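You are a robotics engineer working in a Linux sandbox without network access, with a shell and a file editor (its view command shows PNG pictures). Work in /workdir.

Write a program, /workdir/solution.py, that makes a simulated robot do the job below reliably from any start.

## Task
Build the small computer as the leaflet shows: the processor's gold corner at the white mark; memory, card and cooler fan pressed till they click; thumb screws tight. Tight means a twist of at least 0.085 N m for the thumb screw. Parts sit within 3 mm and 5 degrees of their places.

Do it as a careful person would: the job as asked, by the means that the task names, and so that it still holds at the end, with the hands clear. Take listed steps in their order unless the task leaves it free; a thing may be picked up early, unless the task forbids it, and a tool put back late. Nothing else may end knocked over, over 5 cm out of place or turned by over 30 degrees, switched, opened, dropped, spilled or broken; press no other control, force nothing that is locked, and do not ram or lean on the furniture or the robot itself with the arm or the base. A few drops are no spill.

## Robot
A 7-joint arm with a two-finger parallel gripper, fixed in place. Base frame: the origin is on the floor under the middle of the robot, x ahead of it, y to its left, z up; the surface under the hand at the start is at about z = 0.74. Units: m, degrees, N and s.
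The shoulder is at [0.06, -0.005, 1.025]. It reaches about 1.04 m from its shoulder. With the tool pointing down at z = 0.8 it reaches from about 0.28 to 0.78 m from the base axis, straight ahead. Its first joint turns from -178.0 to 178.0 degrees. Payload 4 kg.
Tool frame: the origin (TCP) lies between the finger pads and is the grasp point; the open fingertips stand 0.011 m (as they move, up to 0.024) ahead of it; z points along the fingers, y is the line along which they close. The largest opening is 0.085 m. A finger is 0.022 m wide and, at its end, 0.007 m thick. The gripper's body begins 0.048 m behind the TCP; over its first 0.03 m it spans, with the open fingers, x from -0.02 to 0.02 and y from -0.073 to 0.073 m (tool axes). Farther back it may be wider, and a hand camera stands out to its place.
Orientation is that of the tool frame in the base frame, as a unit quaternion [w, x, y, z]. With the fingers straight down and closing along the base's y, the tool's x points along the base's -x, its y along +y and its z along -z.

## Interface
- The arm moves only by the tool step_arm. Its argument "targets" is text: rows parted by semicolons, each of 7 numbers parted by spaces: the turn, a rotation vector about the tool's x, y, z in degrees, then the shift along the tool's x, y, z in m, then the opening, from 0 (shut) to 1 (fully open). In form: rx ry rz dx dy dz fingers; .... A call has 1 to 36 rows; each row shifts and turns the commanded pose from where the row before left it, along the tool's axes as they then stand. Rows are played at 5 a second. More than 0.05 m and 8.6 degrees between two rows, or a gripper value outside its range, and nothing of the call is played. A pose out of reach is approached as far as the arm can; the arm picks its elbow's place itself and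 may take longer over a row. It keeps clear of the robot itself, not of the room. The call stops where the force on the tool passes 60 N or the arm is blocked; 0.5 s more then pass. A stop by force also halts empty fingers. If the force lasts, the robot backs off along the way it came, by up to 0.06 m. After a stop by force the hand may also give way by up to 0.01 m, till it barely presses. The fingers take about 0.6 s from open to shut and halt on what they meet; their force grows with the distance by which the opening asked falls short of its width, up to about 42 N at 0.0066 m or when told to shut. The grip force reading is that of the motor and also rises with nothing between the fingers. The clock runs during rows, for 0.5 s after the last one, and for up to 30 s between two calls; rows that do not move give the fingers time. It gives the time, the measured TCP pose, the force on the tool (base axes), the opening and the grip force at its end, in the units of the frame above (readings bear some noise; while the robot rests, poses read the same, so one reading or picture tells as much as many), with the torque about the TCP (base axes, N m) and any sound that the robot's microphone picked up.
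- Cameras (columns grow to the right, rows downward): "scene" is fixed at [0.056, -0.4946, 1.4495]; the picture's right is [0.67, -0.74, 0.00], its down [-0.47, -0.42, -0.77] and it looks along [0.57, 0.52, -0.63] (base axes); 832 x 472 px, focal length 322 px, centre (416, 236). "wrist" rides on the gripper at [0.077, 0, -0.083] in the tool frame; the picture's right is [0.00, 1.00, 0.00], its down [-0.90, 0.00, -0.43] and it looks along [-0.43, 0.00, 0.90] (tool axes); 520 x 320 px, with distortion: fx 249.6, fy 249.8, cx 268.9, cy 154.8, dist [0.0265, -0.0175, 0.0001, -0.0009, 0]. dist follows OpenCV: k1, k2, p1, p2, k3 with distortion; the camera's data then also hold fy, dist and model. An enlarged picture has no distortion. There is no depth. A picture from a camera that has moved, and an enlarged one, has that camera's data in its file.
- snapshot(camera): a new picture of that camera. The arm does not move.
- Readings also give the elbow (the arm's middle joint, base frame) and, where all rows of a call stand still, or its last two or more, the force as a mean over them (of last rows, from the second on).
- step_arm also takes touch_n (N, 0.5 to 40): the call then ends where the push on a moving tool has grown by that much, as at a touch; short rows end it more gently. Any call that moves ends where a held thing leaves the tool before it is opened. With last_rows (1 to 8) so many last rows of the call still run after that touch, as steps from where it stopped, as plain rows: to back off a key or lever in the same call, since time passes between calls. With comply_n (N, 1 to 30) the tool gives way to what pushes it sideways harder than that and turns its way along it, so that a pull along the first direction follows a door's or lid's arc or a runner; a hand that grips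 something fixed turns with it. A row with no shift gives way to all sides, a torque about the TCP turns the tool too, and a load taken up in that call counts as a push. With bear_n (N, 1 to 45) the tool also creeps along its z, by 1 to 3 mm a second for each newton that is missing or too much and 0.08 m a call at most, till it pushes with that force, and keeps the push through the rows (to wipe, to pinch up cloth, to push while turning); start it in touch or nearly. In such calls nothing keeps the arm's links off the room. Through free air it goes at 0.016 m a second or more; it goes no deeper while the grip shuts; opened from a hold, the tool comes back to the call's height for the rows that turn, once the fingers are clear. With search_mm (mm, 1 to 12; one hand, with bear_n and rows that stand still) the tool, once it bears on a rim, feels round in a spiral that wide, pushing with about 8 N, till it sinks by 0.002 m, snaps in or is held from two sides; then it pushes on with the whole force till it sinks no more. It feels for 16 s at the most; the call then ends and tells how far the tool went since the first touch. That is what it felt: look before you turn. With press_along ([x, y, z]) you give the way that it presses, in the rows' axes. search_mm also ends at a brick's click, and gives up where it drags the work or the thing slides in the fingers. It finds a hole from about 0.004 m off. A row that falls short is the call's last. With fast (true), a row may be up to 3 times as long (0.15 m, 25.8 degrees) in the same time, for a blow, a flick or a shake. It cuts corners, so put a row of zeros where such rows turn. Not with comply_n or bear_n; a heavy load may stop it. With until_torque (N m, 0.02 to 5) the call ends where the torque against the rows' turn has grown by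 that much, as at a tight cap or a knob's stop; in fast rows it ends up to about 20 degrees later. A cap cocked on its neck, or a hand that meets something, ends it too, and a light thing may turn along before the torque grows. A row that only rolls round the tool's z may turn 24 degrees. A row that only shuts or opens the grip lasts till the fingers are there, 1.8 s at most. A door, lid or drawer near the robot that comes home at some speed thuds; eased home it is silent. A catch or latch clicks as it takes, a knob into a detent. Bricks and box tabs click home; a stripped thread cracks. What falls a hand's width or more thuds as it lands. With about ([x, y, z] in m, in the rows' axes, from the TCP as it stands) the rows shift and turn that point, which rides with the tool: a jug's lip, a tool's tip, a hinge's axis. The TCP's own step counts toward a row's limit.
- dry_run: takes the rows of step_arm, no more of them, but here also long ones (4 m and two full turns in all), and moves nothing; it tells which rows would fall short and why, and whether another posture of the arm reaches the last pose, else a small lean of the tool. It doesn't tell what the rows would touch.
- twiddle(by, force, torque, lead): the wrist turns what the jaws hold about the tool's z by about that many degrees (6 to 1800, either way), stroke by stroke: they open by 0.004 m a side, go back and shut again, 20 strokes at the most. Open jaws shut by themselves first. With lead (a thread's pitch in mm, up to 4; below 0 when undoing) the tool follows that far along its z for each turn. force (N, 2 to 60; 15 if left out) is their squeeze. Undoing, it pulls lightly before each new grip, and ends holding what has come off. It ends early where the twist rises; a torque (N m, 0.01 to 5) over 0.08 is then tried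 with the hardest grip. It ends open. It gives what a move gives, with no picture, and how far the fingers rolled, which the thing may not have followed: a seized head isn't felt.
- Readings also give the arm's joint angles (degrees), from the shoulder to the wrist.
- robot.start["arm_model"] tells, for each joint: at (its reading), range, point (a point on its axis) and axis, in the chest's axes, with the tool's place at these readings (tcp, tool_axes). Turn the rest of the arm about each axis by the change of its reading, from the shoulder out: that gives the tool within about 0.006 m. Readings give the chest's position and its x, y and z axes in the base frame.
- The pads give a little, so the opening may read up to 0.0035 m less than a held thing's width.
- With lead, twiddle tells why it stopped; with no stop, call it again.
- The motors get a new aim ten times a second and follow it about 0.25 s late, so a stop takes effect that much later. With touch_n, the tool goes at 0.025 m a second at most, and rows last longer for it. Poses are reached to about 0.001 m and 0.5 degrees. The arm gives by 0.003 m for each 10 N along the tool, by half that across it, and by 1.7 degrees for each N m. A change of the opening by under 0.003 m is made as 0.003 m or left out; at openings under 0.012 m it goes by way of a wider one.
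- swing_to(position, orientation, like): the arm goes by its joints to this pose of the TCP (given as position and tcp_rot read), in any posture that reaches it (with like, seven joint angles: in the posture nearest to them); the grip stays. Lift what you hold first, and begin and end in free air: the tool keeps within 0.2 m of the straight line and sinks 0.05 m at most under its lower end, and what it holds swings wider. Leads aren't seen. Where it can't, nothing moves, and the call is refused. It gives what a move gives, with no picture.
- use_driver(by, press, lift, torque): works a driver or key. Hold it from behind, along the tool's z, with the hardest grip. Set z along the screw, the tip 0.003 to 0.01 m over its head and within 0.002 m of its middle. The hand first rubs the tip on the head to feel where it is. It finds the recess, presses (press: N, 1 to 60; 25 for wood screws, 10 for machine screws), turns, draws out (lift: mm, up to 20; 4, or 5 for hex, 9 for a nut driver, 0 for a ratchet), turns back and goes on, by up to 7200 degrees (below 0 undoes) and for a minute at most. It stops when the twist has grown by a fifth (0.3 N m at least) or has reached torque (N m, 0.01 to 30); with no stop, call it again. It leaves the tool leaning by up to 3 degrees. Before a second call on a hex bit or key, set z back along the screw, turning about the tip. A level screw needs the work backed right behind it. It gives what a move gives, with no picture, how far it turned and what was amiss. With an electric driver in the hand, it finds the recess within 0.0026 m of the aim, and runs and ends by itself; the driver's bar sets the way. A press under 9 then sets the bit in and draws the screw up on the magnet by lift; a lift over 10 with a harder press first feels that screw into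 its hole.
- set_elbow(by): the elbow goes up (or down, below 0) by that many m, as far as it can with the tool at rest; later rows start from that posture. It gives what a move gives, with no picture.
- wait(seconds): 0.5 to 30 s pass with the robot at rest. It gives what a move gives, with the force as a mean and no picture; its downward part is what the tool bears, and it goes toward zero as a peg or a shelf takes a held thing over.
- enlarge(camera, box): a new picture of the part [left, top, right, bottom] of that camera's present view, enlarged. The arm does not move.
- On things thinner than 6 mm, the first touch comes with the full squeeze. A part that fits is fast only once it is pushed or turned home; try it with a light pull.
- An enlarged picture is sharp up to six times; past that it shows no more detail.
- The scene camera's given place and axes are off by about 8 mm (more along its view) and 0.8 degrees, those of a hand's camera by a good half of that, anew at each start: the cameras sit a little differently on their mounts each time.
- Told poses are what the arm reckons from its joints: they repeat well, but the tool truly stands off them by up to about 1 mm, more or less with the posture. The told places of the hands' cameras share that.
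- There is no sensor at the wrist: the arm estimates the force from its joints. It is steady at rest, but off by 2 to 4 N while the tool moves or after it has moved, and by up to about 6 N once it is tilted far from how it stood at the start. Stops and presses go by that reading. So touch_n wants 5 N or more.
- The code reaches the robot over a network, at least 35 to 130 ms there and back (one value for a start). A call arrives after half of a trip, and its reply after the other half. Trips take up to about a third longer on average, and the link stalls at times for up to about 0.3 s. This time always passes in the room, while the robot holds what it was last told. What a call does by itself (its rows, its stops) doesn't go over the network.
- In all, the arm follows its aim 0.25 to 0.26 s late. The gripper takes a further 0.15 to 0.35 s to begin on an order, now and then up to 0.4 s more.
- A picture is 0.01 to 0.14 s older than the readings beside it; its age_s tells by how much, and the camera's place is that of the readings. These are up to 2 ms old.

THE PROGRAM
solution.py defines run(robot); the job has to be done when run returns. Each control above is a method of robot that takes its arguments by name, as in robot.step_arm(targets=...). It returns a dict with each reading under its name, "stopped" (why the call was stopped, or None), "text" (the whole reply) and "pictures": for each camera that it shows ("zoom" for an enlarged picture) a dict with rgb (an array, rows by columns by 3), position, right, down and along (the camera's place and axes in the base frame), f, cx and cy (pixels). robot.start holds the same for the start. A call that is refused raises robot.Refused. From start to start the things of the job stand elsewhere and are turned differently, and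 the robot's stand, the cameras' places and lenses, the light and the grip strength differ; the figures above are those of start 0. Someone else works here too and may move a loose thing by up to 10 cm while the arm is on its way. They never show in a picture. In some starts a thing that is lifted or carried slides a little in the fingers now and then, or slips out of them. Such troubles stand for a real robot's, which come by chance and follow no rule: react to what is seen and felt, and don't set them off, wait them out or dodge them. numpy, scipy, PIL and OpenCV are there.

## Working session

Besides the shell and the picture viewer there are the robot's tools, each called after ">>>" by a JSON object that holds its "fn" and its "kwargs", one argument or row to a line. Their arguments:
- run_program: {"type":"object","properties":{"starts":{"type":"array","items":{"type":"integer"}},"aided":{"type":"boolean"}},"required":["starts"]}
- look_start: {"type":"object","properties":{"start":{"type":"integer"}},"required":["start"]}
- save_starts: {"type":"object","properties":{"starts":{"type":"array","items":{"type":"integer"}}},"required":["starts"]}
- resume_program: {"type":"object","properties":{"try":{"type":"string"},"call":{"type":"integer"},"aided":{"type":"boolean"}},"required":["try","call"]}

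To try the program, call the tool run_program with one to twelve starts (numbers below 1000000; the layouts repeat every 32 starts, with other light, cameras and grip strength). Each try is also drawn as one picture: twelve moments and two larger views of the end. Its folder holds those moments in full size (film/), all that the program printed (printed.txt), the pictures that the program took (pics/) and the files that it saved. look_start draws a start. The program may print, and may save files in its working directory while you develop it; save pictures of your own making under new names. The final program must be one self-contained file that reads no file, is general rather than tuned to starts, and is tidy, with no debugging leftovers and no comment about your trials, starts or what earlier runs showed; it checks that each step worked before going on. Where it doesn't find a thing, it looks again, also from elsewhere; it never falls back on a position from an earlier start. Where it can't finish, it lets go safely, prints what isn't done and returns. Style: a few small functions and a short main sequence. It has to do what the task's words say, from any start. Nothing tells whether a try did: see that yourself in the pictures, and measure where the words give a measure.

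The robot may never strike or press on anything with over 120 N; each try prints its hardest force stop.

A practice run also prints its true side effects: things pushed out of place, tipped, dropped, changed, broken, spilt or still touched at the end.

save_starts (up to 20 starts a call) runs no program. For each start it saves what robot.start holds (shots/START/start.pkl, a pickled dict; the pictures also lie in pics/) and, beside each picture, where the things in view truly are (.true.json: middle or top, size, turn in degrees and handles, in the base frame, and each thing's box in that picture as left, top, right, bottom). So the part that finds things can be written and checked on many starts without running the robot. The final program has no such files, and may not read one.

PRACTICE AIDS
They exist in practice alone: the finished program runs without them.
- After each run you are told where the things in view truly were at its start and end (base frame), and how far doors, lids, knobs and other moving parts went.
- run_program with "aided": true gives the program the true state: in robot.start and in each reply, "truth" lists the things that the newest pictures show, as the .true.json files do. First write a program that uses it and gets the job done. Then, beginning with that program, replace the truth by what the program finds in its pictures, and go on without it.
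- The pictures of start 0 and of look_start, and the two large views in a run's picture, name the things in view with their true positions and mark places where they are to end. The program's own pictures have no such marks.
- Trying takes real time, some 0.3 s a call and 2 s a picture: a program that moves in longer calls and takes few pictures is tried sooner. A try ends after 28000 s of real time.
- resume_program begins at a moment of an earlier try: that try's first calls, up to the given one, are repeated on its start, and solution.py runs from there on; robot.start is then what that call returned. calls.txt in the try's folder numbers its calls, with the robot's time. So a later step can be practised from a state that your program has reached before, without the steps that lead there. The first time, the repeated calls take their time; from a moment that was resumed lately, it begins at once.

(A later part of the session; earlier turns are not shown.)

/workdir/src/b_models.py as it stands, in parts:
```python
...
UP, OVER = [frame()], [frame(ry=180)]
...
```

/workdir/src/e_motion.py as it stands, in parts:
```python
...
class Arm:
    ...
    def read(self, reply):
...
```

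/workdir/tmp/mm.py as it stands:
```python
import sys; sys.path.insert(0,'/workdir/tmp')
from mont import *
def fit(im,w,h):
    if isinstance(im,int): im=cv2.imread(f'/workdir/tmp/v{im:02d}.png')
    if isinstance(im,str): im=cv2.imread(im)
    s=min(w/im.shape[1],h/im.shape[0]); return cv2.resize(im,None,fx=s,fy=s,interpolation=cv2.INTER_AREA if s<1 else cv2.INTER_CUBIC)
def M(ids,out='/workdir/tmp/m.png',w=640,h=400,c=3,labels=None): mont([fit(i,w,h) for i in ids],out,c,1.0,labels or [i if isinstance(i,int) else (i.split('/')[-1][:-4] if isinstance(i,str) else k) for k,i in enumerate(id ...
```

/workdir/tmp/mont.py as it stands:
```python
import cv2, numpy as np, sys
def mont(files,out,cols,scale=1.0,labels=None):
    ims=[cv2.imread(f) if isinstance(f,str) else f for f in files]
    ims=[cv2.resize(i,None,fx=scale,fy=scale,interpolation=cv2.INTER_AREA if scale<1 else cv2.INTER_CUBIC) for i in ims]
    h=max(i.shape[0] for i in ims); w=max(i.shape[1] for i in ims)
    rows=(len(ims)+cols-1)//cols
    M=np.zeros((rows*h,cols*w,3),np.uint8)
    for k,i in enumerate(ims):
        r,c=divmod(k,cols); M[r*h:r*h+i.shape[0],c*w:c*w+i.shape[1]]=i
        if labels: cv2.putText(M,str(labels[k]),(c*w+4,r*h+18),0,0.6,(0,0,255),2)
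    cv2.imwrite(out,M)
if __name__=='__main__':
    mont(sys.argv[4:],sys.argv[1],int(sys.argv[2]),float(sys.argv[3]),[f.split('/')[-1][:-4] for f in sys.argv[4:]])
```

>>> {"fn": "run_program", "kwargs": {
  "starts": [3,8,9,11],
  "aided": true
}}

```text
start 3: the program ran to its end; ended at 2278 s after 959 calls; force stops 0; side effects: none; picture: runs/027_start3/film.png
truly, at the start (base frame, m): small mainboard middle [0.254, 0.658, 0.768], turned -41.0 degrees; new processor middle [0.188, 0.381, 0.756], turned -25.0 degrees; small heatsink middle [0.165, 0.515, 0.757], turned 174.0 degrees; slim power unit middle [0.644, 0.361, 0.761], turned -134.0 degrees; twin drive cage middle [0.713, 0.221, 0.763], turned -59.0 degrees; small hard drive middle [0.796, 0.176, 0.78], turned -12.0 degrees; small hard drive middle [0.829, 0.169, 0.78], turned -12.0 degrees; white case fan middle [0.596, -0.063, 0.77], turned -47.0 degrees; thumb screw middle [0.307, 0.289, 0.763], turned -60.0 degrees; thumb screw middle [0.328, 0.253, 0.763], turned -60.0 degrees; thumb screw middle [0.349, 0.217, 0.763], turned -60.0 degrees; cooler fan middle [0.054, 0.664, 0.747], turned 8.0 degrees; blue memory module middle [0.529, 0.077, 0.76], turned -74.0 degrees; blue memory module middle [0.56, 0.086, 0.76], turned -74.0 degrees; network card middle [0.373, 0.144, 0.769], turned -33.0 degrees; small computer case middle [0.433, 0.372, 0.775], turned -45.0 degrees
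truly, at the end (base frame, m): small mainboard middle [0.392, 0.427, 0.77], turned -45.0 degrees; new processor middle [0.224, 0.37, 0.745], turned -59.0 degrees; small heatsink middle [0.165, 0.515, 0.757], turned 174.0 degrees; slim power unit middle [0.644, 0.361, 0.761], turned -134.0 degrees; twin drive cage middle [0.713, 0.221, 0.763], turned -59.0 degrees; small hard drive middle [0.796, 0.176, 0.78], turned -12.0 degrees; small hard drive middle [0.829, 0.169, 0.78], turned -12.0 degrees; white case fan middle [0.596, -0.063, 0.77], turned -47.0 degrees; thumb screw middle [0.315, 0.281, 0.763], turned -60.0 degrees; thumb screw middle [0.336, 0.244, 0.763], turned -60.0 degrees; thumb screw middle [0.283, 0.427, 0.769], turned 68.0 degrees; cooler fan middle [0.054, 0.664, 0.747], turned 8.0 degrees; blue memory module middle [0.519, 0.075, 0.815], turned -164.0 degrees; blue memory module middle [0.56, 0.086, 0.76], turned -74.0 degrees; network card middle [0.375, 0.498, 0.784], turned -45.0 degrees; memory stand middle [0.544, 0.081, 0.746], turned -74.0 degrees
gave up 3 processor
gave up 7 memory

start 8: the program ran to its end; ended at 2553 s after 1059 calls; force stops 0; side effects: mini card on the floor; picture: runs/027_start8/film.png
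truly, at the start (base frame, m): small mainboard middle [0.275, 0.62, 0.768], turned -33.0 degrees; new processor middle [0.324, 0.341, 0.756], turned -24.0 degrees; small heatsink middle [0.209, 0.422, 0.757], turned 13.0 degrees; slim power unit middle [0.689, 0.218, 0.761], turned -31.0 degrees; twin drive cage middle [0.845, 0.014, 0.763], turned 75.0 degrees; small hard drive middle [0.817, 0.196, 0.78], turned -55.0 degrees; small hard drive middle [0.836, 0.168, 0.78], turned -55.0 degrees; white case fan middle [0.727, 0.067, 0.77], turned 79.0 degrees; thumb screw middle [0.366, 0.235, 0.763], turned -44.0 degrees; thumb screw middle [0.396, 0.206, 0.763], turned -44.0 degrees; thumb screw middle [0.426, 0.177, 0.763], turned -44.0 degrees; cooler fan middle [0.149, 0.512, 0.747], turned -30.0 degrees; blue memory module middle [0.574, 0.049, 0.76], turned -41.0 degrees; blue memory module middle [0.595, 0.073, 0.76], turned -41.0 degrees; network card middle [0.491, 0.124, 0.769], turned -49.0 degrees; processor rest middle [0.324, 0.341, 0.747], turned -24.0 degrees
truly, at the end (base frame, m): small mainboard middle [0.462, 0.427, 0.77], turned -45.0 degrees; small heatsink middle [0.485, 0.43, 0.782], turned 135.0 degrees; slim power unit middle [0.689, 0.218, 0.761], turned -31.0 degrees; twin drive cage middle [0.845, 0.014, 0.763], turned 75.0 degrees; small hard drive middle [0.817, 0.196, 0.78], turned -55.0 degrees; small hard drive middle [0.836, 0.168, 0.78], turned -55.0 degrees; white case fan middle [0.727, 0.067, 0.77], turned 79.0 degrees; thumb screw middle [0.345, 0.413, 0.755], turned -160.0 degrees; thumb screw middle [0.396, 0.206, 0.763], turned -44.0 degrees; thumb screw middle [0.426, 0.177, 0.763], turned -44.0 degrees; cooler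 fan middle [0.485, 0.43, 0.801], turned -45.0 degrees; blue memory module middle [0.439, 0.396, 0.775], turned -45.0 degrees; blue memory module middle [0.595, 0.072, 0.76], turned -41.0 degrees; network card middle [0.381, 0.403, 0.004], turned 92.0 degrees; small computer case middle [0.504, 0.372, 0.775], turned -45.0 degrees; processor rest middle [0.324, 0.341, 0.747], turned -24.0 degrees
gave up 1 thumb screw
gave up 6 card

start 9: the program ran to its end; ended at 2064 s after 985 calls; force stops 0; side effects: none; picture: runs/027_start9/film.png
truly, at the start (base frame, m): small mainboard middle [0.214, 0.666, 0.768], turned -43.0 degrees; new processor middle [0.209, 0.368, 0.756], turned -47.0 degrees; small heatsink middle [0.146, 0.527, 0.757], turned 49.0 degrees; slim power unit middle [0.693, 0.019, 0.761], turned -78.0 degrees; twin drive cage middle [0.67, 0.343, 0.763], turned -17.0 degrees; small hard drive middle [0.716, 0.215, 0.78], turned -43.0 degrees; small hard drive middle [0.741, 0.191, 0.78], turned -43.0 degrees; white case fan middle [0.798, 0.148, 0.77], turned -92.0 degrees; thumb screw middle [0.301, 0.365, 0.763], turned -57.0 degrees; thumb screw middle [0.323, 0.33, 0.763], turned -57.0 degrees; thumb screw middle [0.346, 0.295, 0.763], turned -57.0 degrees; cooler fan middle [0.046, 0.701, 0.747], turned -31.0 degrees; blue memory module middle [0.571, 0.198, 0.76], turned -8.0 degrees; blue memory module middle [0.576, 0.23, 0.76], turned -8.0 degrees; network card middle [0.409, 0.222, 0.769], turned -32.0 degrees; processor rest middle [0.209, 0.368, 0.747], turned -47.0 degrees
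truly, at the end (base frame, m): small mainboard middle [0.392, 0.497, 0.77], turned -45.0 degrees; small heatsink middle [0.414, 0.5, 0.782], turned 135.0 degrees; slim power unit middle [0.693, 0.019, 0.761], turned -78.0 degrees; twin drive cage middle [0.67, 0.343, 0.763], turned -17.0 degrees; small hard drive middle [0.716, 0.215, 0.78], turned -43.0 degrees; small hard drive middle [0.741, 0.191, 0.78], turned -43.0 degrees; white case fan middle [0.798, 0.148, 0.77], turned -92.0 degrees; thumb screw middle [0.3, 0.366, 0.763], turned -57.0 degrees; thumb screw middle [0.323, 0.33, 0.763], turned -57.0 degrees; thumb screw middle [0.283, 0.497, 0.769], turned 102.0 degrees; cooler fan middle [0.414, 0.499, 0.801], turned -135.0 degrees; blue memory module middle [0.369, 0.465, 0.776], turned -45.0 degrees; blue memory module middle [0.576, 0.23, 0.76], turned -8.0 degrees; network card middle [0.374, 0.568, 0.784], turned -45.0 degrees; small computer case middle [0.433, 0.442, 0.775], turned -45.0 degrees; screw stand middle [0.323, 0.33, 0.748], turned -57.0 degrees

start 11: the program ran to its end; ended at 1289 s after 649 calls; force stops 0; side effects: none; picture: runs/027_start11/film.png
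truly, at the start (base frame, m): small mainboard middle [0.643, 0.429, 0.768], turned -85.0 degrees; new processor middle [0.471, 0.298, 0.756], turned -64.0 degrees; small heatsink middle [0.48, 0.443, 0.757], turned 163.0 degrees; slim power unit middle [0.67, -0.052, 0.761], turned -85.0 degrees; twin drive cage middle [0.653, -0.162, 0.763], turned -90.0 degrees; small hard drive middle [0.712, -0.232, 0.78], turned -76.0 degrees; small hard drive middle [0.72, -0.265, 0.78], turned -76.0 degrees; white case fan middle [0.587, -0.286, 0.77], turned -94.0 degrees; thumb screw middle [0.457, 0.116, 0.763], turned -92.0 degrees; cooler fan middle [0.495, 0.528, 0.747], turned -89.0 degrees; blue memory module middle [0.462, -0.094, 0.76], turned -102.0 degrees; blue memory module middle [0.493, -0.101, 0.76], turned -102.0 degrees; network card middle [0.42, 0.046, 0.769], turned -128.0 degrees; memory stand middle [0.478, -0.098, 0.746], turned -102.0 degrees; drive stand middle [0.716, -0.248, 0.751], turned 14.0 degrees; card stand middle [0.429, 0.047, 0.746], turned -38.0 degrees
truly, at the end (base frame, m): small mainboard middle [0.628, 0.226, 0.77], turned -90.0 degrees; small heatsink middle [0.646, 0.212, 0.782], turned -90.0 degrees; slim power unit middle [0.67, -0.052, 0.761], turned -85.0 degrees; twin drive cage middle [0.653, -0.162, 0.763], turned -90.0 degrees; small hard drive middle [0.712, -0.232, 0.78], turned -76.0 degrees; small hard drive middle [0.72, -0.265, 0.78], turned -76.0 degrees; white case fan middle [0.587, -0.286, 0.77], turned -94.0 degrees; thumb screw middle [0.46, 0.199, 0.763], turned -93.0 degrees; thumb screw middle [0.458, 0.158, 0.763], turned -93.0 degrees; thumb screw middle [0.551, 0.302, 0.769], turned -65.0 degrees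; cooler fan middle [0.646, 0.212, 0.801], turned 180.0 degrees; blue memory module middle [0.59, 0.22, 0.776], turned -90.0 degrees; blue memory module middle [0.493, -0.101, 0.76], turned -102.0 degrees; network card middle [0.666, 0.288, 0.784], turned -90.0 degrees; small computer case middle [0.619, 0.157, 0.775], turned -90.0 degrees; processor rest middle [0.471, 0.298, 0.747], turned -64.0 degrees
```

```bash
cd /workdir; cat > dev/ov.sh <<'E'
#!/bin/bash
# ov.sh RUN [from] [to]: overview of plans, finds and troubles
sed -n "/== step ${2:-0} /,\$p" runs/$1/log.txt | sed "/== step ${3:-99} /q" | grep -e "== step" -e "   plan" -e FOUND -e TROUBLE -e "GAVE UP" -e likely -e "^END" -e Error | sed -e 's/  */ /g' -e 's/-0\. /0 /g;s/-0\.\]/0]/g' -e 's/array//g' -e "s/[(),']//g" -e 's/\[ /[/g' -e 's/\. / /g;s/\.\]/]/g' | cut -c1-${4:-150}
E
chmod +x dev/ov.sh; dev/ov.sh 027_start3 1; echo; dev/ov.sh 027_start8 1
```

```text
== step 1 thumb screw after call 73 cpu 31
 plan case hold [0 0 45.96] [0 0 -1] lean 0 0 [14 9 0 26] cost 7 cpu 0.7
TROUBLE Slippedpractice call 90
 likely 3 1.39
 FOUND 1 thumb screw [-67 -116 -2] up [0.45 -0.89 -0.01] m 0.49 true off [1.4 -0.9 0.6] tilt 90 90 yaw -142.0 39
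TROUBLE Troublethere is no way to take hold of it call 110
 likely 1 1.46
 FOUND 2 thumb screw [-67 -116 -2] up [-0.91 0.42 0.01] m 0.46 true off [1.3 -0.8 0.6] tilt 90 89 yaw -142.0 -142
 plan TABLE [-1 0 0] hold [-21.38 5.52 15.25] [0.92 -0.38 0 ] lean 2 23 [29.5 11 0 32.5] cost 64 cpu 3.7
TROUBLE Troublethe fingers met something call 134
 likely 1 1.38
 FOUND 3 thumb screw [-67 -116 -2] up [-0.87 0.5 0.01] m 0.46 true off [1.5 -0.7 0.8] tilt 90 89 yaw -142.0 -143
 plan TABLE [-1 0 0] hold [-19.05 9.49 15.77] [0.87 -0.5 0 ] lean 1 30 [29.62 10 9.55 32.62] cost 69 cpu 3.8
 likely 1 1.51
 FOUND 4 thumb screw [-380 -180 -1] up [0.14 -0.99 0.02] m 0.55 true off [1.3 0  0.3] tilt 90 89 yaw -40.0 140
 plan STAND [0 0 1] hold [0 -21.8 33.89] [0 0.71 -0.71] lean 45 45 [14 9 0 26] cost 49 cpu 2.2
TROUBLE Slippedit slipped out of the fingers call 223
 likely 1 1.47
 FOUND 5 thumb screw [42 -217 -1] up [-0.99 0.16 -0.03] m 0.56 true off [0.8 -1.1 0.2] tilt 90 92 yaw -66.0 123
 plan TABLE [-1 0 0] hold [-22.96 0 24 ] [1 0 0] lean 10 0 [14 9 0 26] cost 80 cpu 3.2
 likely 1 1.39
 FOUND 6 thumb screw [-199 -99 -2] up [-0.42 -0.91 0.02] m 0.47 true off [0.7 -1  0.6] tilt 90 89 yaw -65.0 -65
 plan TABLE [-1 0 0] hold [-16.59 -14.78 15.25] [0.87 0.5 0 ] lean 35 30 [29.5 11 0 41.5] cost 107 cpu 2.5
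 likely 1 1.35
 FOUND 7 thumb screw [-220 -20 -2] up [-0.23 -0.97 0 ] m 0.43 true off [0.8 0.1 0.6] tilt 90 90 yaw 25.0 -154
 plan STAND [0 0 1] hold [0 -21.8 33.89] [0 0.71 -0.71] lean 46 45 [14 9 0 26] cost 73 cpu 2.4
 likely 2 1.28
 FOUND 8 thumb screw [63 -169 16] up [0 0 1] m 0.78 true off [0.9 -0.5 -0.6] tilt 0 0 yaw -135.0 97
 plan case hold [0 0 45.96] [0 0 -1] lean 0 0 [14 9 0 26] cost 7 cpu 2.2
== step 3 processor after call 394 cpu 187
 plan mainboard hold [0 0 25.45] [0 0 -1] lean 0 0 [30.8 2.8 0 42.8] cost 11 cpu 0.4
TROUBLE Slippedpractice call 407
 likely 10 0.98
 FOUND 9 processor [-146 -150 -4] up [-0.1 0.07 -0.99] m 0.64 true off [1.4 -0.2 1 ] tilt 173 173 yaw -59.0 -59
TROUBLE Troublethere is no way to take hold of it call 427
 likely 4 1.37
 FOUND 10 processor [-146 -150 -4] up [-0.1 0.06 -0.99] m 0.54 true off [1.5 -0.5 0.9] tilt 173 173 yaw -59.0 -59
TROUBLE Troublethere is no way to take hold of it call 447
 likely 4 1.36
 FOUND 11 processor [-146 -150 -4] up [-0.1 0.06 -0.99] m 0.54 true off [1.6 -0.2 1.4] tilt 173 173 yaw -59.0 -59
TROUBLE Troublethere is no way to take hold of it call 467
 likely 4 1.37
 FOUND 12 processor [-146 -150 -4] up [-0.1 0.06 -0.99] m 0.54 true off [1.4 -0.3 1.1] tilt 173 173 yaw -59.0 -59
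TROUBLE Troublethere is no way to take hold of it call 487
 likely 4 1.39
 FOUND 13 processor [-146 -150 -4] up [-0.1 0.09 -0.99] m 0.55 true off [1.4 -0.3 0.9] tilt 173 173 yaw -59.0 -59
TROUBLE Troublethere is no way to take hold of it call 507
 likely 4 1.38
 FOUND 14 processor [-146 -150 -4] up [-0.1 0.07 -0.99] m 0.59 true off [1.5 -0.4 1.2] tilt 173 173 yaw -59.0 -59
TROUBLE Troublethere is no way to take hold of it call 527
GAVE UP 3 Troublethere is no way to take hold of it
== step 6 card after call 529 cpu 314
 plan mainboard hold [0 0 57.84] [0 0 -1] lean 2 0 [1.5 15 0 13.5] cost 5 cpu 0.5
TROUBLE Slippedpractice call 541
 likely 2 1.58
 FOUND 15 card [-24 -29 17] up [-1 0.01 -0.01] m 0.7 true off [0.8 -1.1 0.3] tilt 90 91 yaw 45.0 88
 plan STAND [0 1 0] hold [-17.75 -6.71 24 ] [0.87 -0.5 0 ] lean 30 60 [48 6 0 51] cost 102 cpu 2.3
 likely 1 0.66
 FOUND 16 card [116 -202 43] up [0 1 0.01] m 0.62 true off [0.9 -0.3 -0.5] tilt 90 89 yaw -32.0 -32
 plan TABLE [1 0 0] hold [25.79 43.87 19.5 ] [-0.71 -0.71 0 ] lean 45 45 [15 11 0 27] cost 65 cpu 2.0
 likely 1 1.96
 FOUND 17 card [460 -58 -1] up [1 0 -0.01] m 0.79 true off [0.9 -1.2 0.5] tilt 90 90 yaw -143.0 -133
 plan STAND [0 0 1] hold [28.67 34 29.24] [-0.71 0 -0.71] lean 45 45 [20 8 0 32] cost 65 cpu 2.2
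 likely 4 0.68
 FOUND 18 card [102 -209 21] up [-0.06 0 1 ] m 0.69 true off [0.2 -1  -0.2] tilt 4 3 yaw 150.0 150
 plan mainboard hold [0 0 57.84] [0 0 -1] lean 3 0 [1.5 15 0 13.5] cost 7 cpu 2.1
== step 7 memory after call 735 cpu 412
 plan mainboard hold [0 0 41.95] [0 0 -1] lean 0 0 [5 14 0 17] cost 5 cpu 0.3
TROUBLE Slippedpractice call 752
 likely 1 1.82
 FOUND 19 memory [196 -102 13] up [-0.1 -0.96 0.26] m 0.41 true off [-0.7 -1.6 1.5] tilt 92 75 yaw -65.0 -65
 plan STAND [-1 0 0] hold [-21.23 -19.86 15.5 ] [0.79 0.61 0 ] lean 49 37 [31 4.5 0 43 ] cost 49 cpu 1.6
TROUBLE Slippedit slipped out of the fingers call 801
 likely 5 1.09
 FOUND 20 memory [277 -223 -1] up [0.13 0.99 0.06] m 0.67 true off [0.3 -0.7 -0.2] tilt 89 86 yaw 56.0 56
 plan STAND [1 0 0] hold [51.23 19.86 15.5 ] [-0.79 -0.61 0 ] lean 45 37 [31 4.5 0 43 ] cost 53 cpu 1.5
 likely 6 0.73
 FOUND 21 memory [292 -113 11] up [0.01 -0.01 1 ] m 0.7 true off [1.1 -0.9 1 ] tilt 0 1 yaw -74.0 -74
TROUBLE Troublethere is no way to take hold of it call 864
 likely 6 0.74
 FOUND 22 memory [291 -113 12] up [0 -0.01 1 ] m 0.83 true off [1.1 -1.1 0.5] tilt 0 0 yaw -74.0 -74
TROUBLE Troublethere is no way to take hold of it call 884
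 likely 6 0.73
 FOUND 23 memory [271 -150 67] up [0.99 -0.15 0 ] m 0.67 true off [0.1 -0.9 0.1] tilt 90 90 yaw -164.0 -163
 plan mainboard hold [9.78 0 40.79] [-0.71 0 -0.71] lean 46 45 [5 14 0 17] cost 15 cpu 1.7
TROUBLE Troublethe fingers met something call 908
 likely 6 0.72
 FOUND 24 memory [271 -149 67] up [0.99 -0.15 0 ] m 0.7 true off [0.1 -1.3 0.3] tilt 90 90 yaw -164.0 -163
 plan mainboard hold [9.78 0 40.79] [-0.71 0 -0.71] lean 46 45 [5 14 0 17] cost 15 cpu 1.7
TROUBLE Troublethe fingers met something call 932
 likely 6 0.73
 FOUND 25 memory [271 -149 67] up [0.99 -0.15 0 ] m 0.66 true off [-0.1 -1  0.5] tilt 90 90 yaw -164.0 -163
 plan mainboard hold [9.78 0 40.79] [-0.71 0 -0.71] lean 46 45 [5 14 0 17] cost 15 cpu 1.7
TROUBLE Troublethe fingers met something call 956
GAVE UP 7 Troublethe fingers met something
END real 2010 cpu 562

== step 1 thumb screw after call 77 cpu 32
 plan case hold [0 0 45.96] [0 0 -1] lean 0 0 [14 9 0 26] cost 7 cpu 0.6
TROUBLE Slippedpractice call 94
 likely 1 1.56
 FOUND 1 thumb screw [-139 -82 12] up [0.53 -0.78 -0.35] m 0.65 true off [0.3 0.2 0 ] tilt 110 110 yaw -67.0 -163
TROUBLE Troublethere is no way to take hold of it call 114
 likely 1 1.53
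 FOUND 2 thumb screw [-139 -82 12] up [0.02 -0.94 -0.34] m 0.63 true off [0.2 0.1 0.1] tilt 110 110 yaw -67.0 -177
TROUBLE Troublethere is no way to take hold of it call 134
 likely 1 1.49
 FOUND 3 thumb screw [-139 -82 12] up [-0.02 -0.94 -0.35] m 0.61 true off [0.2 0.2 0.1] tilt 110 110 yaw -67.0 -177
TROUBLE Troublethere is no way to take hold of it call 157
 likely 1 1.47
 FOUND 4 thumb screw [-139 -82 12] up [0.53 -0.78 -0.34] m 0.62 true off [0.2 0.2 0.4] tilt 110 110 yaw -67.0 -164
TROUBLE Troublethere is no way to take hold of it call 180
 likely 1 1.51
 FOUND 5 thumb screw [-139 -82 12] up [0.02 -0.94 -0.35] m 0.61 true off [0.2 0.1 0.1] tilt 110 110 yaw -67.0 -177
TROUBLE Troublethere is no way to take hold of it call 200
 likely 1 1.51
 FOUND 6 thumb screw [-139 -82 12] up [-0.02 -0.94 -0.34] m 0.64 true off [0.2 0  0.3] tilt 110 110 yaw -67.0 -177
 plan TABLE [-0 0 -1] hold [-1.46 -22.78 -0.05] [0.02 0.78 0.62] lean 19 51 [13.62 10 6.92 16.62] cost 117 cpu 2.3
TROUBLE Troublethe fingers did not close on it call 226
GAVE UP 1 Troublethe fingers did not close on it
== step 3 processor after call 228 cpu 137
 plan mainboard hold [0 0 25.45] [0 0 -1] lean 0 0 [30.8 2.8 0 42.8] cost 11 cpu 0.3
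TROUBLE Slippedpractice call 240
 likely 5 1.51
 FOUND 7 processor [-87 -91 17] up [-0.08 -0.19 0.98] m 0.77 true off [0.7 0.1 0.2] tilt 12 12 yaw -26.0 -26
 plan mainboard hold [0 0 25.45] [0 0 -1] lean 12 0 [30.8 2.8 0 35.8] cost 15 cpu 2.4
== step 4 heatsink after call 295 cpu 165
 plan mainboard hold [0 0 32.6] [0 0 -1] lean 0 0 [54 16 0 66] cost 5 cpu 0.9
== step 5 cooler fan after call 327 cpu 175
 plan heatsink hold [0 0 25.39] [0 0 -1] lean 0 0 [50 11 0 62] cost 5 cpu 0.4
TROUBLE Slippedpractice call 344
 likely 2 2.5
 FOUND 8 cooler fan [-354 -152 0] up [0 0 1] m 0.86 true off [0.6 0  -0.6] tilt 0 0 yaw -33.0 147
 plan heatsink hold [0 0 25.39] [0 0 -1] lean 0 0 [50 11 0 62] cost 5 cpu 1.9
== step 6 card after call 400 cpu 197
 plan mainboard hold [0 0 57.84] [0 0 -1] lean 2 0 [1.5 15 0 13.5] cost 5 cpu 0.5
TROUBLE Slippedpractice call 417
 likely 1 1.54
 FOUND 9 card [40 -67 15] up [-0.91 -0.18 -0.38] m 0.74 true off [1  0.2 -0.1] tilt 112 112 yaw 153.0 153
 plan TABLE [-1 0 0] hold [-18.43 15.38 23.98] [1 -0.09 0 ] lean 27 5 [48.73 10 2.71 53.73] cost 100 cpu 2.0
 likely 1 1.73
 FOUND 10 card [-441 -161 -4] up [-0.99 0.12 -0.01] m 0.74 true off [0.2 -0.3 0.4] tilt 90 91 yaw -45.0 -39
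 plan STAND [0 1 0] hold [-8.92 45.27 19.5 ] [0.5 -0.87 0 ] lean 53 30 [15 11 0 27] cost 90 cpu 2.0
TROUBLE Troublethe fingers did not close on it call 482
 likely 1 1.73
 FOUND 11 card [-447 -156 -4] up [-0.99 0.12 -0.01] m 0.76 true off [0.8 -0.5 0.4] tilt 90 90 yaw -53.0 -50
 plan STAND [0 1 0] hold [-8.92 45.27 19.5 ] [0.5 -0.87 0 ] lean 53 30 [15 11 0 27] cost 90 cpu 1.9
TROUBLE Troubleit does not sit in the hand as it should call 514
 likely 10 0.46
 likely 9 0.56
 likely 10 0.44
 likely 10 0.54
 likely 10 0.43
 likely 10 0.55
 likely 10 0.63
 likely 10 0.35
TROUBLE Troubleit was not found call 590
 likely 10 0.48
 likely 9 0.55
 likely 10 0.49
 likely 10 0.54
 likely 10 0.43
 likely 10 0.54
 likely 10 0.65
 likely 10 0.35
TROUBLE Troubleit was not found call 664
 likely 9 0.5
 likely 10 0.56
 likely 10 0.48
 likely 10 0.52
 likely 10 0.43
 likely 10 0.54
 likely 10 0.61
 likely 10 0.34
TROUBLE Troubleit was not found call 738
 likely 10 0.46
 likely 9 0.55
 likely 10 0.49
 likely 10 0.53
 likely 10 0.44
 likely 10 0.54
 likely 10 0.62
 likely 10 0.34
TROUBLE Troubleit was not found call 812
GAVE UP 6 Troubleit was not found
== step 7 memory after call 814 cpu 687
 plan mainboard hold [0 0 41.95] [0 0 -1] lean 0 0 [5 14 0 17] cost 5 cpu 0.4
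TROUBLE Slippedpractice call 826
 likely 2 2.08
 FOUND 12 memory [187 -127 0] up [0 -0.92 -0.39] m 0.85 true off [0.5 -0.1 0 ] tilt 113 113 yaw -40.0 -40
 plan TABLE [0 -1 0] hold [-1.57 -23.75 14.33] [0.01 1 0.05] lean 20 3 [32.84 10 12.81 44.84] cost 84 cpu 1.8
TROUBLE Troublethe fingers did not close on it call 856
 likely 1 2.08
 FOUND 13 memory [187 -130 0] up [0 -0.92 -0.4 ] m 0.87 true off [0.7 -0.2 -0.2] tilt 114 114 yaw -36.0 -36
 plan TABLE [0 -1 0] hold [2.57 -20.51 11.59] [-0.07 0.98 0.2 ] lean 13 12 [31.37 10 2.5 43.37] cost 79 cpu 1.8
TROUBLE Troublethe fingers did not close on it call 886
 likely 4 0.94
 FOUND 14 memory [188 -130 8] up [0 -0.01 -1 ] m 0.57 true off [0.2 -0.3 -1.1] tilt 180 179 yaw -35.0 -35
 plan STAND [-1 0 0] hold [-9.78 0 -0.79] [0.71 0 0.71] lean 45 45 [5 14 0 17] cost 44 cpu 2.1
 likely 6 0.79
 FOUND 15 memory [278 -179 67] up [-1 0 0] m 0.76 true off [0.4 0.2 0.4] tilt 90 90 yaw 68.0 134
 plan STAND [-1 0 0] hold [-72.95 0 20 ] [1 0 0] lean 0 0 [5 14 0 17] cost 44 cpu 1.6
 likely 6 0.78
 FOUND 16 memory [277 -179 67] up [-1 0 0] m 0.84 true off [0  0.3 0.3] tilt 90 90 yaw -54.0 94
 plan mainboard hold [-9.78 0 40.79] [0.71 0 -0.71] lean 45 45 [5 14 0 17] cost 14 cpu 1.5
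END real 2343 cpu 804
```

```bash
cd /workdir && dev/ov.sh 027_start9 1 99 125 | grep -v likely; echo; dev/ov.sh 027_start11 1 99 125 | grep -v likely
```

```text
== step 1 thumb screw after call 71 cpu 32
 plan case hold [0 0 45.96] [0 0 -1] lean 0 0 [14 9 0 26] cost 7 cpu 0.7
TROUBLE Slippedpractice call 88
 FOUND 1 thumb screw [-153 -119 -1] up [-0.12 -0.99 -0.02] m 0.46 true off [0.6 -0.6 0 ] tilt 90 91 yaw -76.0 -76
 plan TABLE [-1 0 0] hold [-10.02 -19.94 1.27] [0.49 0.86 0.12] lean 24 61 [10.07 10 2.98 15.07] cost 75 cpu 2.5
TROUBLE Troublethe fingers did not close on it call 115
 FOUND 2 thumb screw [-153 -118 -1] up [0.45 -0.89 -0.01] m 0.52 true off [0.4 -0.5 -0.1] tilt 90 90 yaw -57.0 -57
 plan TABLE [-0 0 -1] hold [8.92 -14.66 6.83] [-0.37 0.59 0.71] lean 45 44 [14.37 10 2.61 26.37] cost 101 cpu 2.3
 FOUND 3 thumb screw [320 -183 7] up [0 0 -1] m 0.67 true off [0.7 0.1 0.2] tilt 180 180 yaw 104.0 47
 plan TABLE [-1 0 0] hold [-11.18 0 4.57] [0.79 0 0.61] lean 53 38 [14 9 0 26] cost 89 cpu 2.2
 FOUND 4 thumb screw [164 -178 2] up [-0.5 -0.64 0.59] m 0.48 true off [0.4 0.1 0.2] tilt 54 54 yaw 96.0 108
 plan case hold [0 0 45.96] [0 0 -1] lean 54 0 [14 9 0 26] cost 14 cpu 2.4
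TROUBLE Troublethe fingers met something call 209
 FOUND 5 thumb screw [175 -191 -1] up [0.11 -0.99 0.01] m 0.52 true off [1.5 0.1 -0.5] tilt 90 90 yaw -87.0 93
 plan TABLE [-1 0 0] hold [-8.25 -20.37 15.25] [0.61 0.79 0 ] lean 44 53 [29.5 11 0 41.5] cost 113 cpu 2.3
TROUBLE Troublethe fingers did not close on it call 238
 FOUND 6 thumb screw [175 -183 -1] up [0.12 -0.99 0.04] m 0.53 true off [0.8 0  -0.3] tilt 90 88 yaw -77.0 103
 plan TABLE [-1 0 0] hold [-8.25 -20.37 15.25] [0.61 0.79 0 ] lean 45 53 [29.5 11 0 41.5] cost 113 cpu 2.3
 FOUND 7 thumb screw [325 -181 -1] up [-0.9 0.44 0.03] m 0.56 true off [0.5 0.8 0 ] tilt 90 88 yaw 146.0 -38
 plan STAND [0 0 1] hold [-15.85 9.15 33.88] [0.61 -0.35 -0.71] lean 43 45 [14 12.5 0 26 ] cost 71 cpu 2.5
 FOUND 8 thumb screw [43 -165 15] up [0 0 1] m 0.8 true off [0.5 -0.5 -0.3] tilt 0 0 yaw -99.0 123
 plan case hold [0 0 45.96] [0 0 -1] lean 0 0 [14 9 0 26] cost 7 cpu 2.4
== step 3 processor after call 374 cpu 179
 plan mainboard hold [0 0 25.45] [0 0 -1] lean 0 0 [30.8 2.8 0 42.8] cost 11 cpu 0.4
TROUBLE Slippedit slipped out of the fingers call 392
 FOUND 9 processor [-100 -235 2] up [-0.16 0.38 0.91] m 0.64 true off [0.9 -0.4 0.6] tilt 24 24 yaw -68.0 -68
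 plan mainboard hold [0 0 25.45] [0 0 -1] lean 24 0 [30.8 2.8 0 42.8] cost 14 cpu 1.9
TROUBLE Slippedit slipped out of the fingers call 422
 FOUND 10 processor [-100 -248 -5] up [-0.08 0.12 0.99] m 0.56 true off [0.1 0.1 0.9] tilt 13 8 yaw -69.0 -69
 plan TABLE [0 0 1] hold [0.94 7.28 24.81] [-0.02 -0.13 -0.99] lean 6 8 [38.35 10 10.83 50.35] cost 45 cpu 2.1
 FOUND 11 processor [320 -182 -6] up [0 0 1] m 0.7 true off [0.6 0.3 0.4] tilt 0 0 yaw 147.0 147
 plan mainboard hold [0 0 25.45] [0 0 -1] lean 0 0 [30.8 2.8 0 42.8] cost 11 cpu 2.2
== step 4 heatsink after call 508 cpu 247
 plan mainboard hold [0 0 32.6] [0 0 -1] lean 0 0 [54 16 0 66] cost 5 cpu 1.0
== step 5 cooler fan after call 543 cpu 257
 plan heatsink hold [0 0 25.39] [0 0 -1] lean 0 0 [50 11 0 62] cost 5 cpu 0.4
TROUBLE Slippedpractice call 560
 FOUND 12 cooler fan [-462 -82 0] up [0 0 1] m 0.84 true off [1.2 -0.3 -0.7] tilt 0 0 yaw -45.0 -45
 plan heatsink hold [10 0 25.39] [0 0 -1] lean 0 0 [50 11 0 62] cost 6 cpu 1.9
TROUBLE Slippedit slipped out of the fingers call 593
 FOUND 13 cooler fan [-460 -83 0] up [0 0 1] m 0.87 true off [1.2 -0.3 -0.6] tilt 0 0 yaw -45.0 45
 plan heatsink hold [0 -10 25.39] [0 0 -1] lean 0 0 [50 11 0 62] cost 6 cpu 2.1
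== step 6 card after call 664 cpu 301
 plan mainboard hold [0 0 57.84] [0 0 -1] lean 2 0 [1.5 15 0 13.5] cost 5 cpu 0.6
TROUBLE Slippedpractice call 695
 FOUND 14 card [-39 -68 24] up [1 0.02 0.03] m 0.76 true off [0.5 0  0 ] tilt 89 88 yaw -135.0 -130
 plan STAND [0 0 1] hold [30.63 34 26.05] [-0.87 0 -0.5 ] lean 28 60 [20 8 0 32] cost 46 cpu 2.4
 FOUND 15 card [126 -173 20] up [-0.09 0 1 ] m 0.74 true off [0  -0.2 0.8] tilt 4 5 yaw 147.0 147
 plan mainboard hold [0 0 57.84] [0 0 -1] lean 5 0 [1.5 15 0 13.5] cost 7 cpu 2.1
== step 7 memory after call 822 cpu 362
 plan mainboard hold [0 0 41.95] [0 0 -1] lean 0 0 [5 14 0 17] cost 5 cpu 0.4
TROUBLE Slippedpractice call 835
 FOUND 16 memory [189 -56 15] up [-0.12 -0.99 0.05] m 0.75 true off [0.8 -0.2 -0.7] tilt 86 87 yaw -16.0 -16
 plan STAND [-1 0 0] hold [-52.89 -18.21 15.5 ] [0.87 0.5 0 ] lean 53 30 [31 4.5 0 43 ] cost 52 cpu 2.8
 FOUND 17 memory [230 12 11] up [0.27 0.96 -0.02] m 0.82 true off [0.2 -0.1 -0.5] tilt 91 91 yaw -102.0 -102
 plan STAND [1 0 0] hold [12.89 18.21 15.5 ] [-0.87 -0.5 0 ] lean 44 30 [31 4.5 0 43 ] cost 58 cpu 1.8
 FOUND 18 memory [269 -77 67] up [1 0 0] m 0.72 true off [0  0.4 -0.1] tilt 90 90 yaw 130.0 151
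 plan mainboard hold [29.78 0 40.79] [-0.71 0 -0.71] lean 45 45 [5 14 0 17] cost 15 cpu 1.7
END real 1882 cpu 427

== step 1 thumb screw after call 77 cpu 31
 plan case hold [0 0 45.96] [0 0 -1] lean 0 0 [14 9 0 26] cost 7 cpu 0.7
TROUBLE Slippedpractice call 94
 FOUND 1 thumb screw [-77 -161 -1] up [0.69 -0.72 0 ] m 0.54 true off [0.8 -1.4 0.1] tilt 90 90 yaw -101.0 -102
TROUBLE Troublethere is no way to take hold of it call 114
 FOUND 2 thumb screw [-77 -161 -1] up [-0.45 -0.89 0.02] m 0.57 true off [0.7 -1.4 0 ] tilt 90 89 yaw -101.0 -101
 plan TABLE [-1 0 0] hold [-16.49 -13.94 15.25] [0.71 0.71 0 ] lean 18 45 [29.5 11 0 41.5] cost 60 cpu 2.8
 FOUND 3 thumb screw [-201 -180 -1] up [-0.12 -0.99 0.01] m 0.5 true off [1.7 -0.5 0.4] tilt 90 90 yaw 179.0 179
 plan STAND [0 0 1] hold [0 -20.43 35.18] [0 0.61 -0.79] lean 52 37 [14 9 0 26] cost 49 cpu 2.2
 FOUND 4 thumb screw [41 -163 15] up [0 0 1] m 0.85 true off [1  -1.1 -0.2] tilt 0 0 yaw 156.0 -69
 plan case hold [0 0 45.96] [0 0 -1] lean 0 0 [14 9 0 26] cost 7 cpu 2.4
== step 3 processor after call 241 cpu 110
 plan mainboard hold [0 0 25.45] [0 0 -1] lean 0 0 [30.8 2.8 0 42.8] cost 11 cpu 0.3
TROUBLE Slippedpractice call 259
 FOUND 5 processor [-114 -136 1] up [-0.4 0.12 -0.91] m 0.64 true off [0.7 -0.9 0.8] tilt 156 155 yaw -95.0 -95
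 plan TABLE [-0.9 0  0.4] hold [-31.04 1.84 -16.51] [0.84 -0.07 0.54] lean 34 55 [37.7 10 2.17 42.7 ] cost 70 cpu 2.2
 FOUND 6 processor [-192 -172 -6] up [0 0 1] m 0.77 true off [0.5 -0.9 0.2] tilt 0 0 yaw 133.0 134
 plan mainboard hold [0 0 25.45] [0 0 -1] lean 0 0 [30.8 2.8 0 42.8] cost 11 cpu 2.1
== step 4 heatsink after call 340 cpu 158
 plan mainboard hold [0 0 32.6] [0 0 -1] lean 0 0 [54 16 0 66] cost 5 cpu 1.0
== step 5 cooler fan after call 371 cpu 168
 plan heatsink hold [0 0 25.39] [0 0 -1] lean 0 0 [50 11 0 62] cost 5 cpu 0.3
TROUBLE Slippedpractice call 382
 FOUND 7 cooler fan [-361 -132 -1] up [0 0 1] m 0.89 true off [1.1 -1  -0.2] tilt 0 0 yaw -87.0 94
 plan heatsink hold [0 0 25.39] [0 0 -1] lean 0 0 [50 11 0 62] cost 5 cpu 1.7
== step 6 card after call 442 cpu 188
 plan mainboard hold [0 0 57.84] [0 0 -1] lean 2 0 [1.5 15 0 13.5] cost 5 cpu 0.5
TROUBLE Slippedpractice call 456
 FOUND 8 card [-34 -68 23] up [1 0.03 0.03] m 0.78 true off [0.9 -0.9 0.8] tilt 89 88 yaw 180.0 -176
 plan STAND [0 0 1] hold [30.63 34 26.05] [-0.87 0 -0.5 ] lean 28 60 [20 8 0 32] cost 46 cpu 2.1
 FOUND 9 card [112 -201 20] up [-0.06 0 1 ] m 0.75 true off [0.8 -0.3 1.1] tilt 4 3 yaw -128.0 -128
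 plan mainboard hold [0 0 57.84] [0 0 -1] lean 3 0 [1.5 15 0 13.5] cost 5 cpu 1.9
== step 7 memory after call 578 cpu 236
 plan mainboard hold [0 0 41.95] [0 0 -1] lean 0 0 [5 14 0 17] cost 5 cpu 0.4
TROUBLE Slippedpractice call 595
 FOUND 10 memory [180 -128 17] up [0.16 -0.01 0.99] m 0.7 true off [0.3 -1.5 0.9] tilt 9 9 yaw -99.0 -99
 plan mainboard hold [-10 0 41.95] [0 0 -1] lean 9 0 [5 14 0 17] cost 6 cpu 1.8
END real 1230 cpu 267
```

```bash
cd /workdir && python - <<'E'
exec(open('tmp/mm.py').read())
L=[('3',1),('3',9),('3',19),('3',23),('8',1),('8',11),('8',12),('8',14)]
M([f'runs/027_start{s}/found{k:02d}.jpg' for s,k in L],w=900,h=277,c=2,labels=[f'{s}-{k}' for s,k in L])
E
```

```text
(no output)
```

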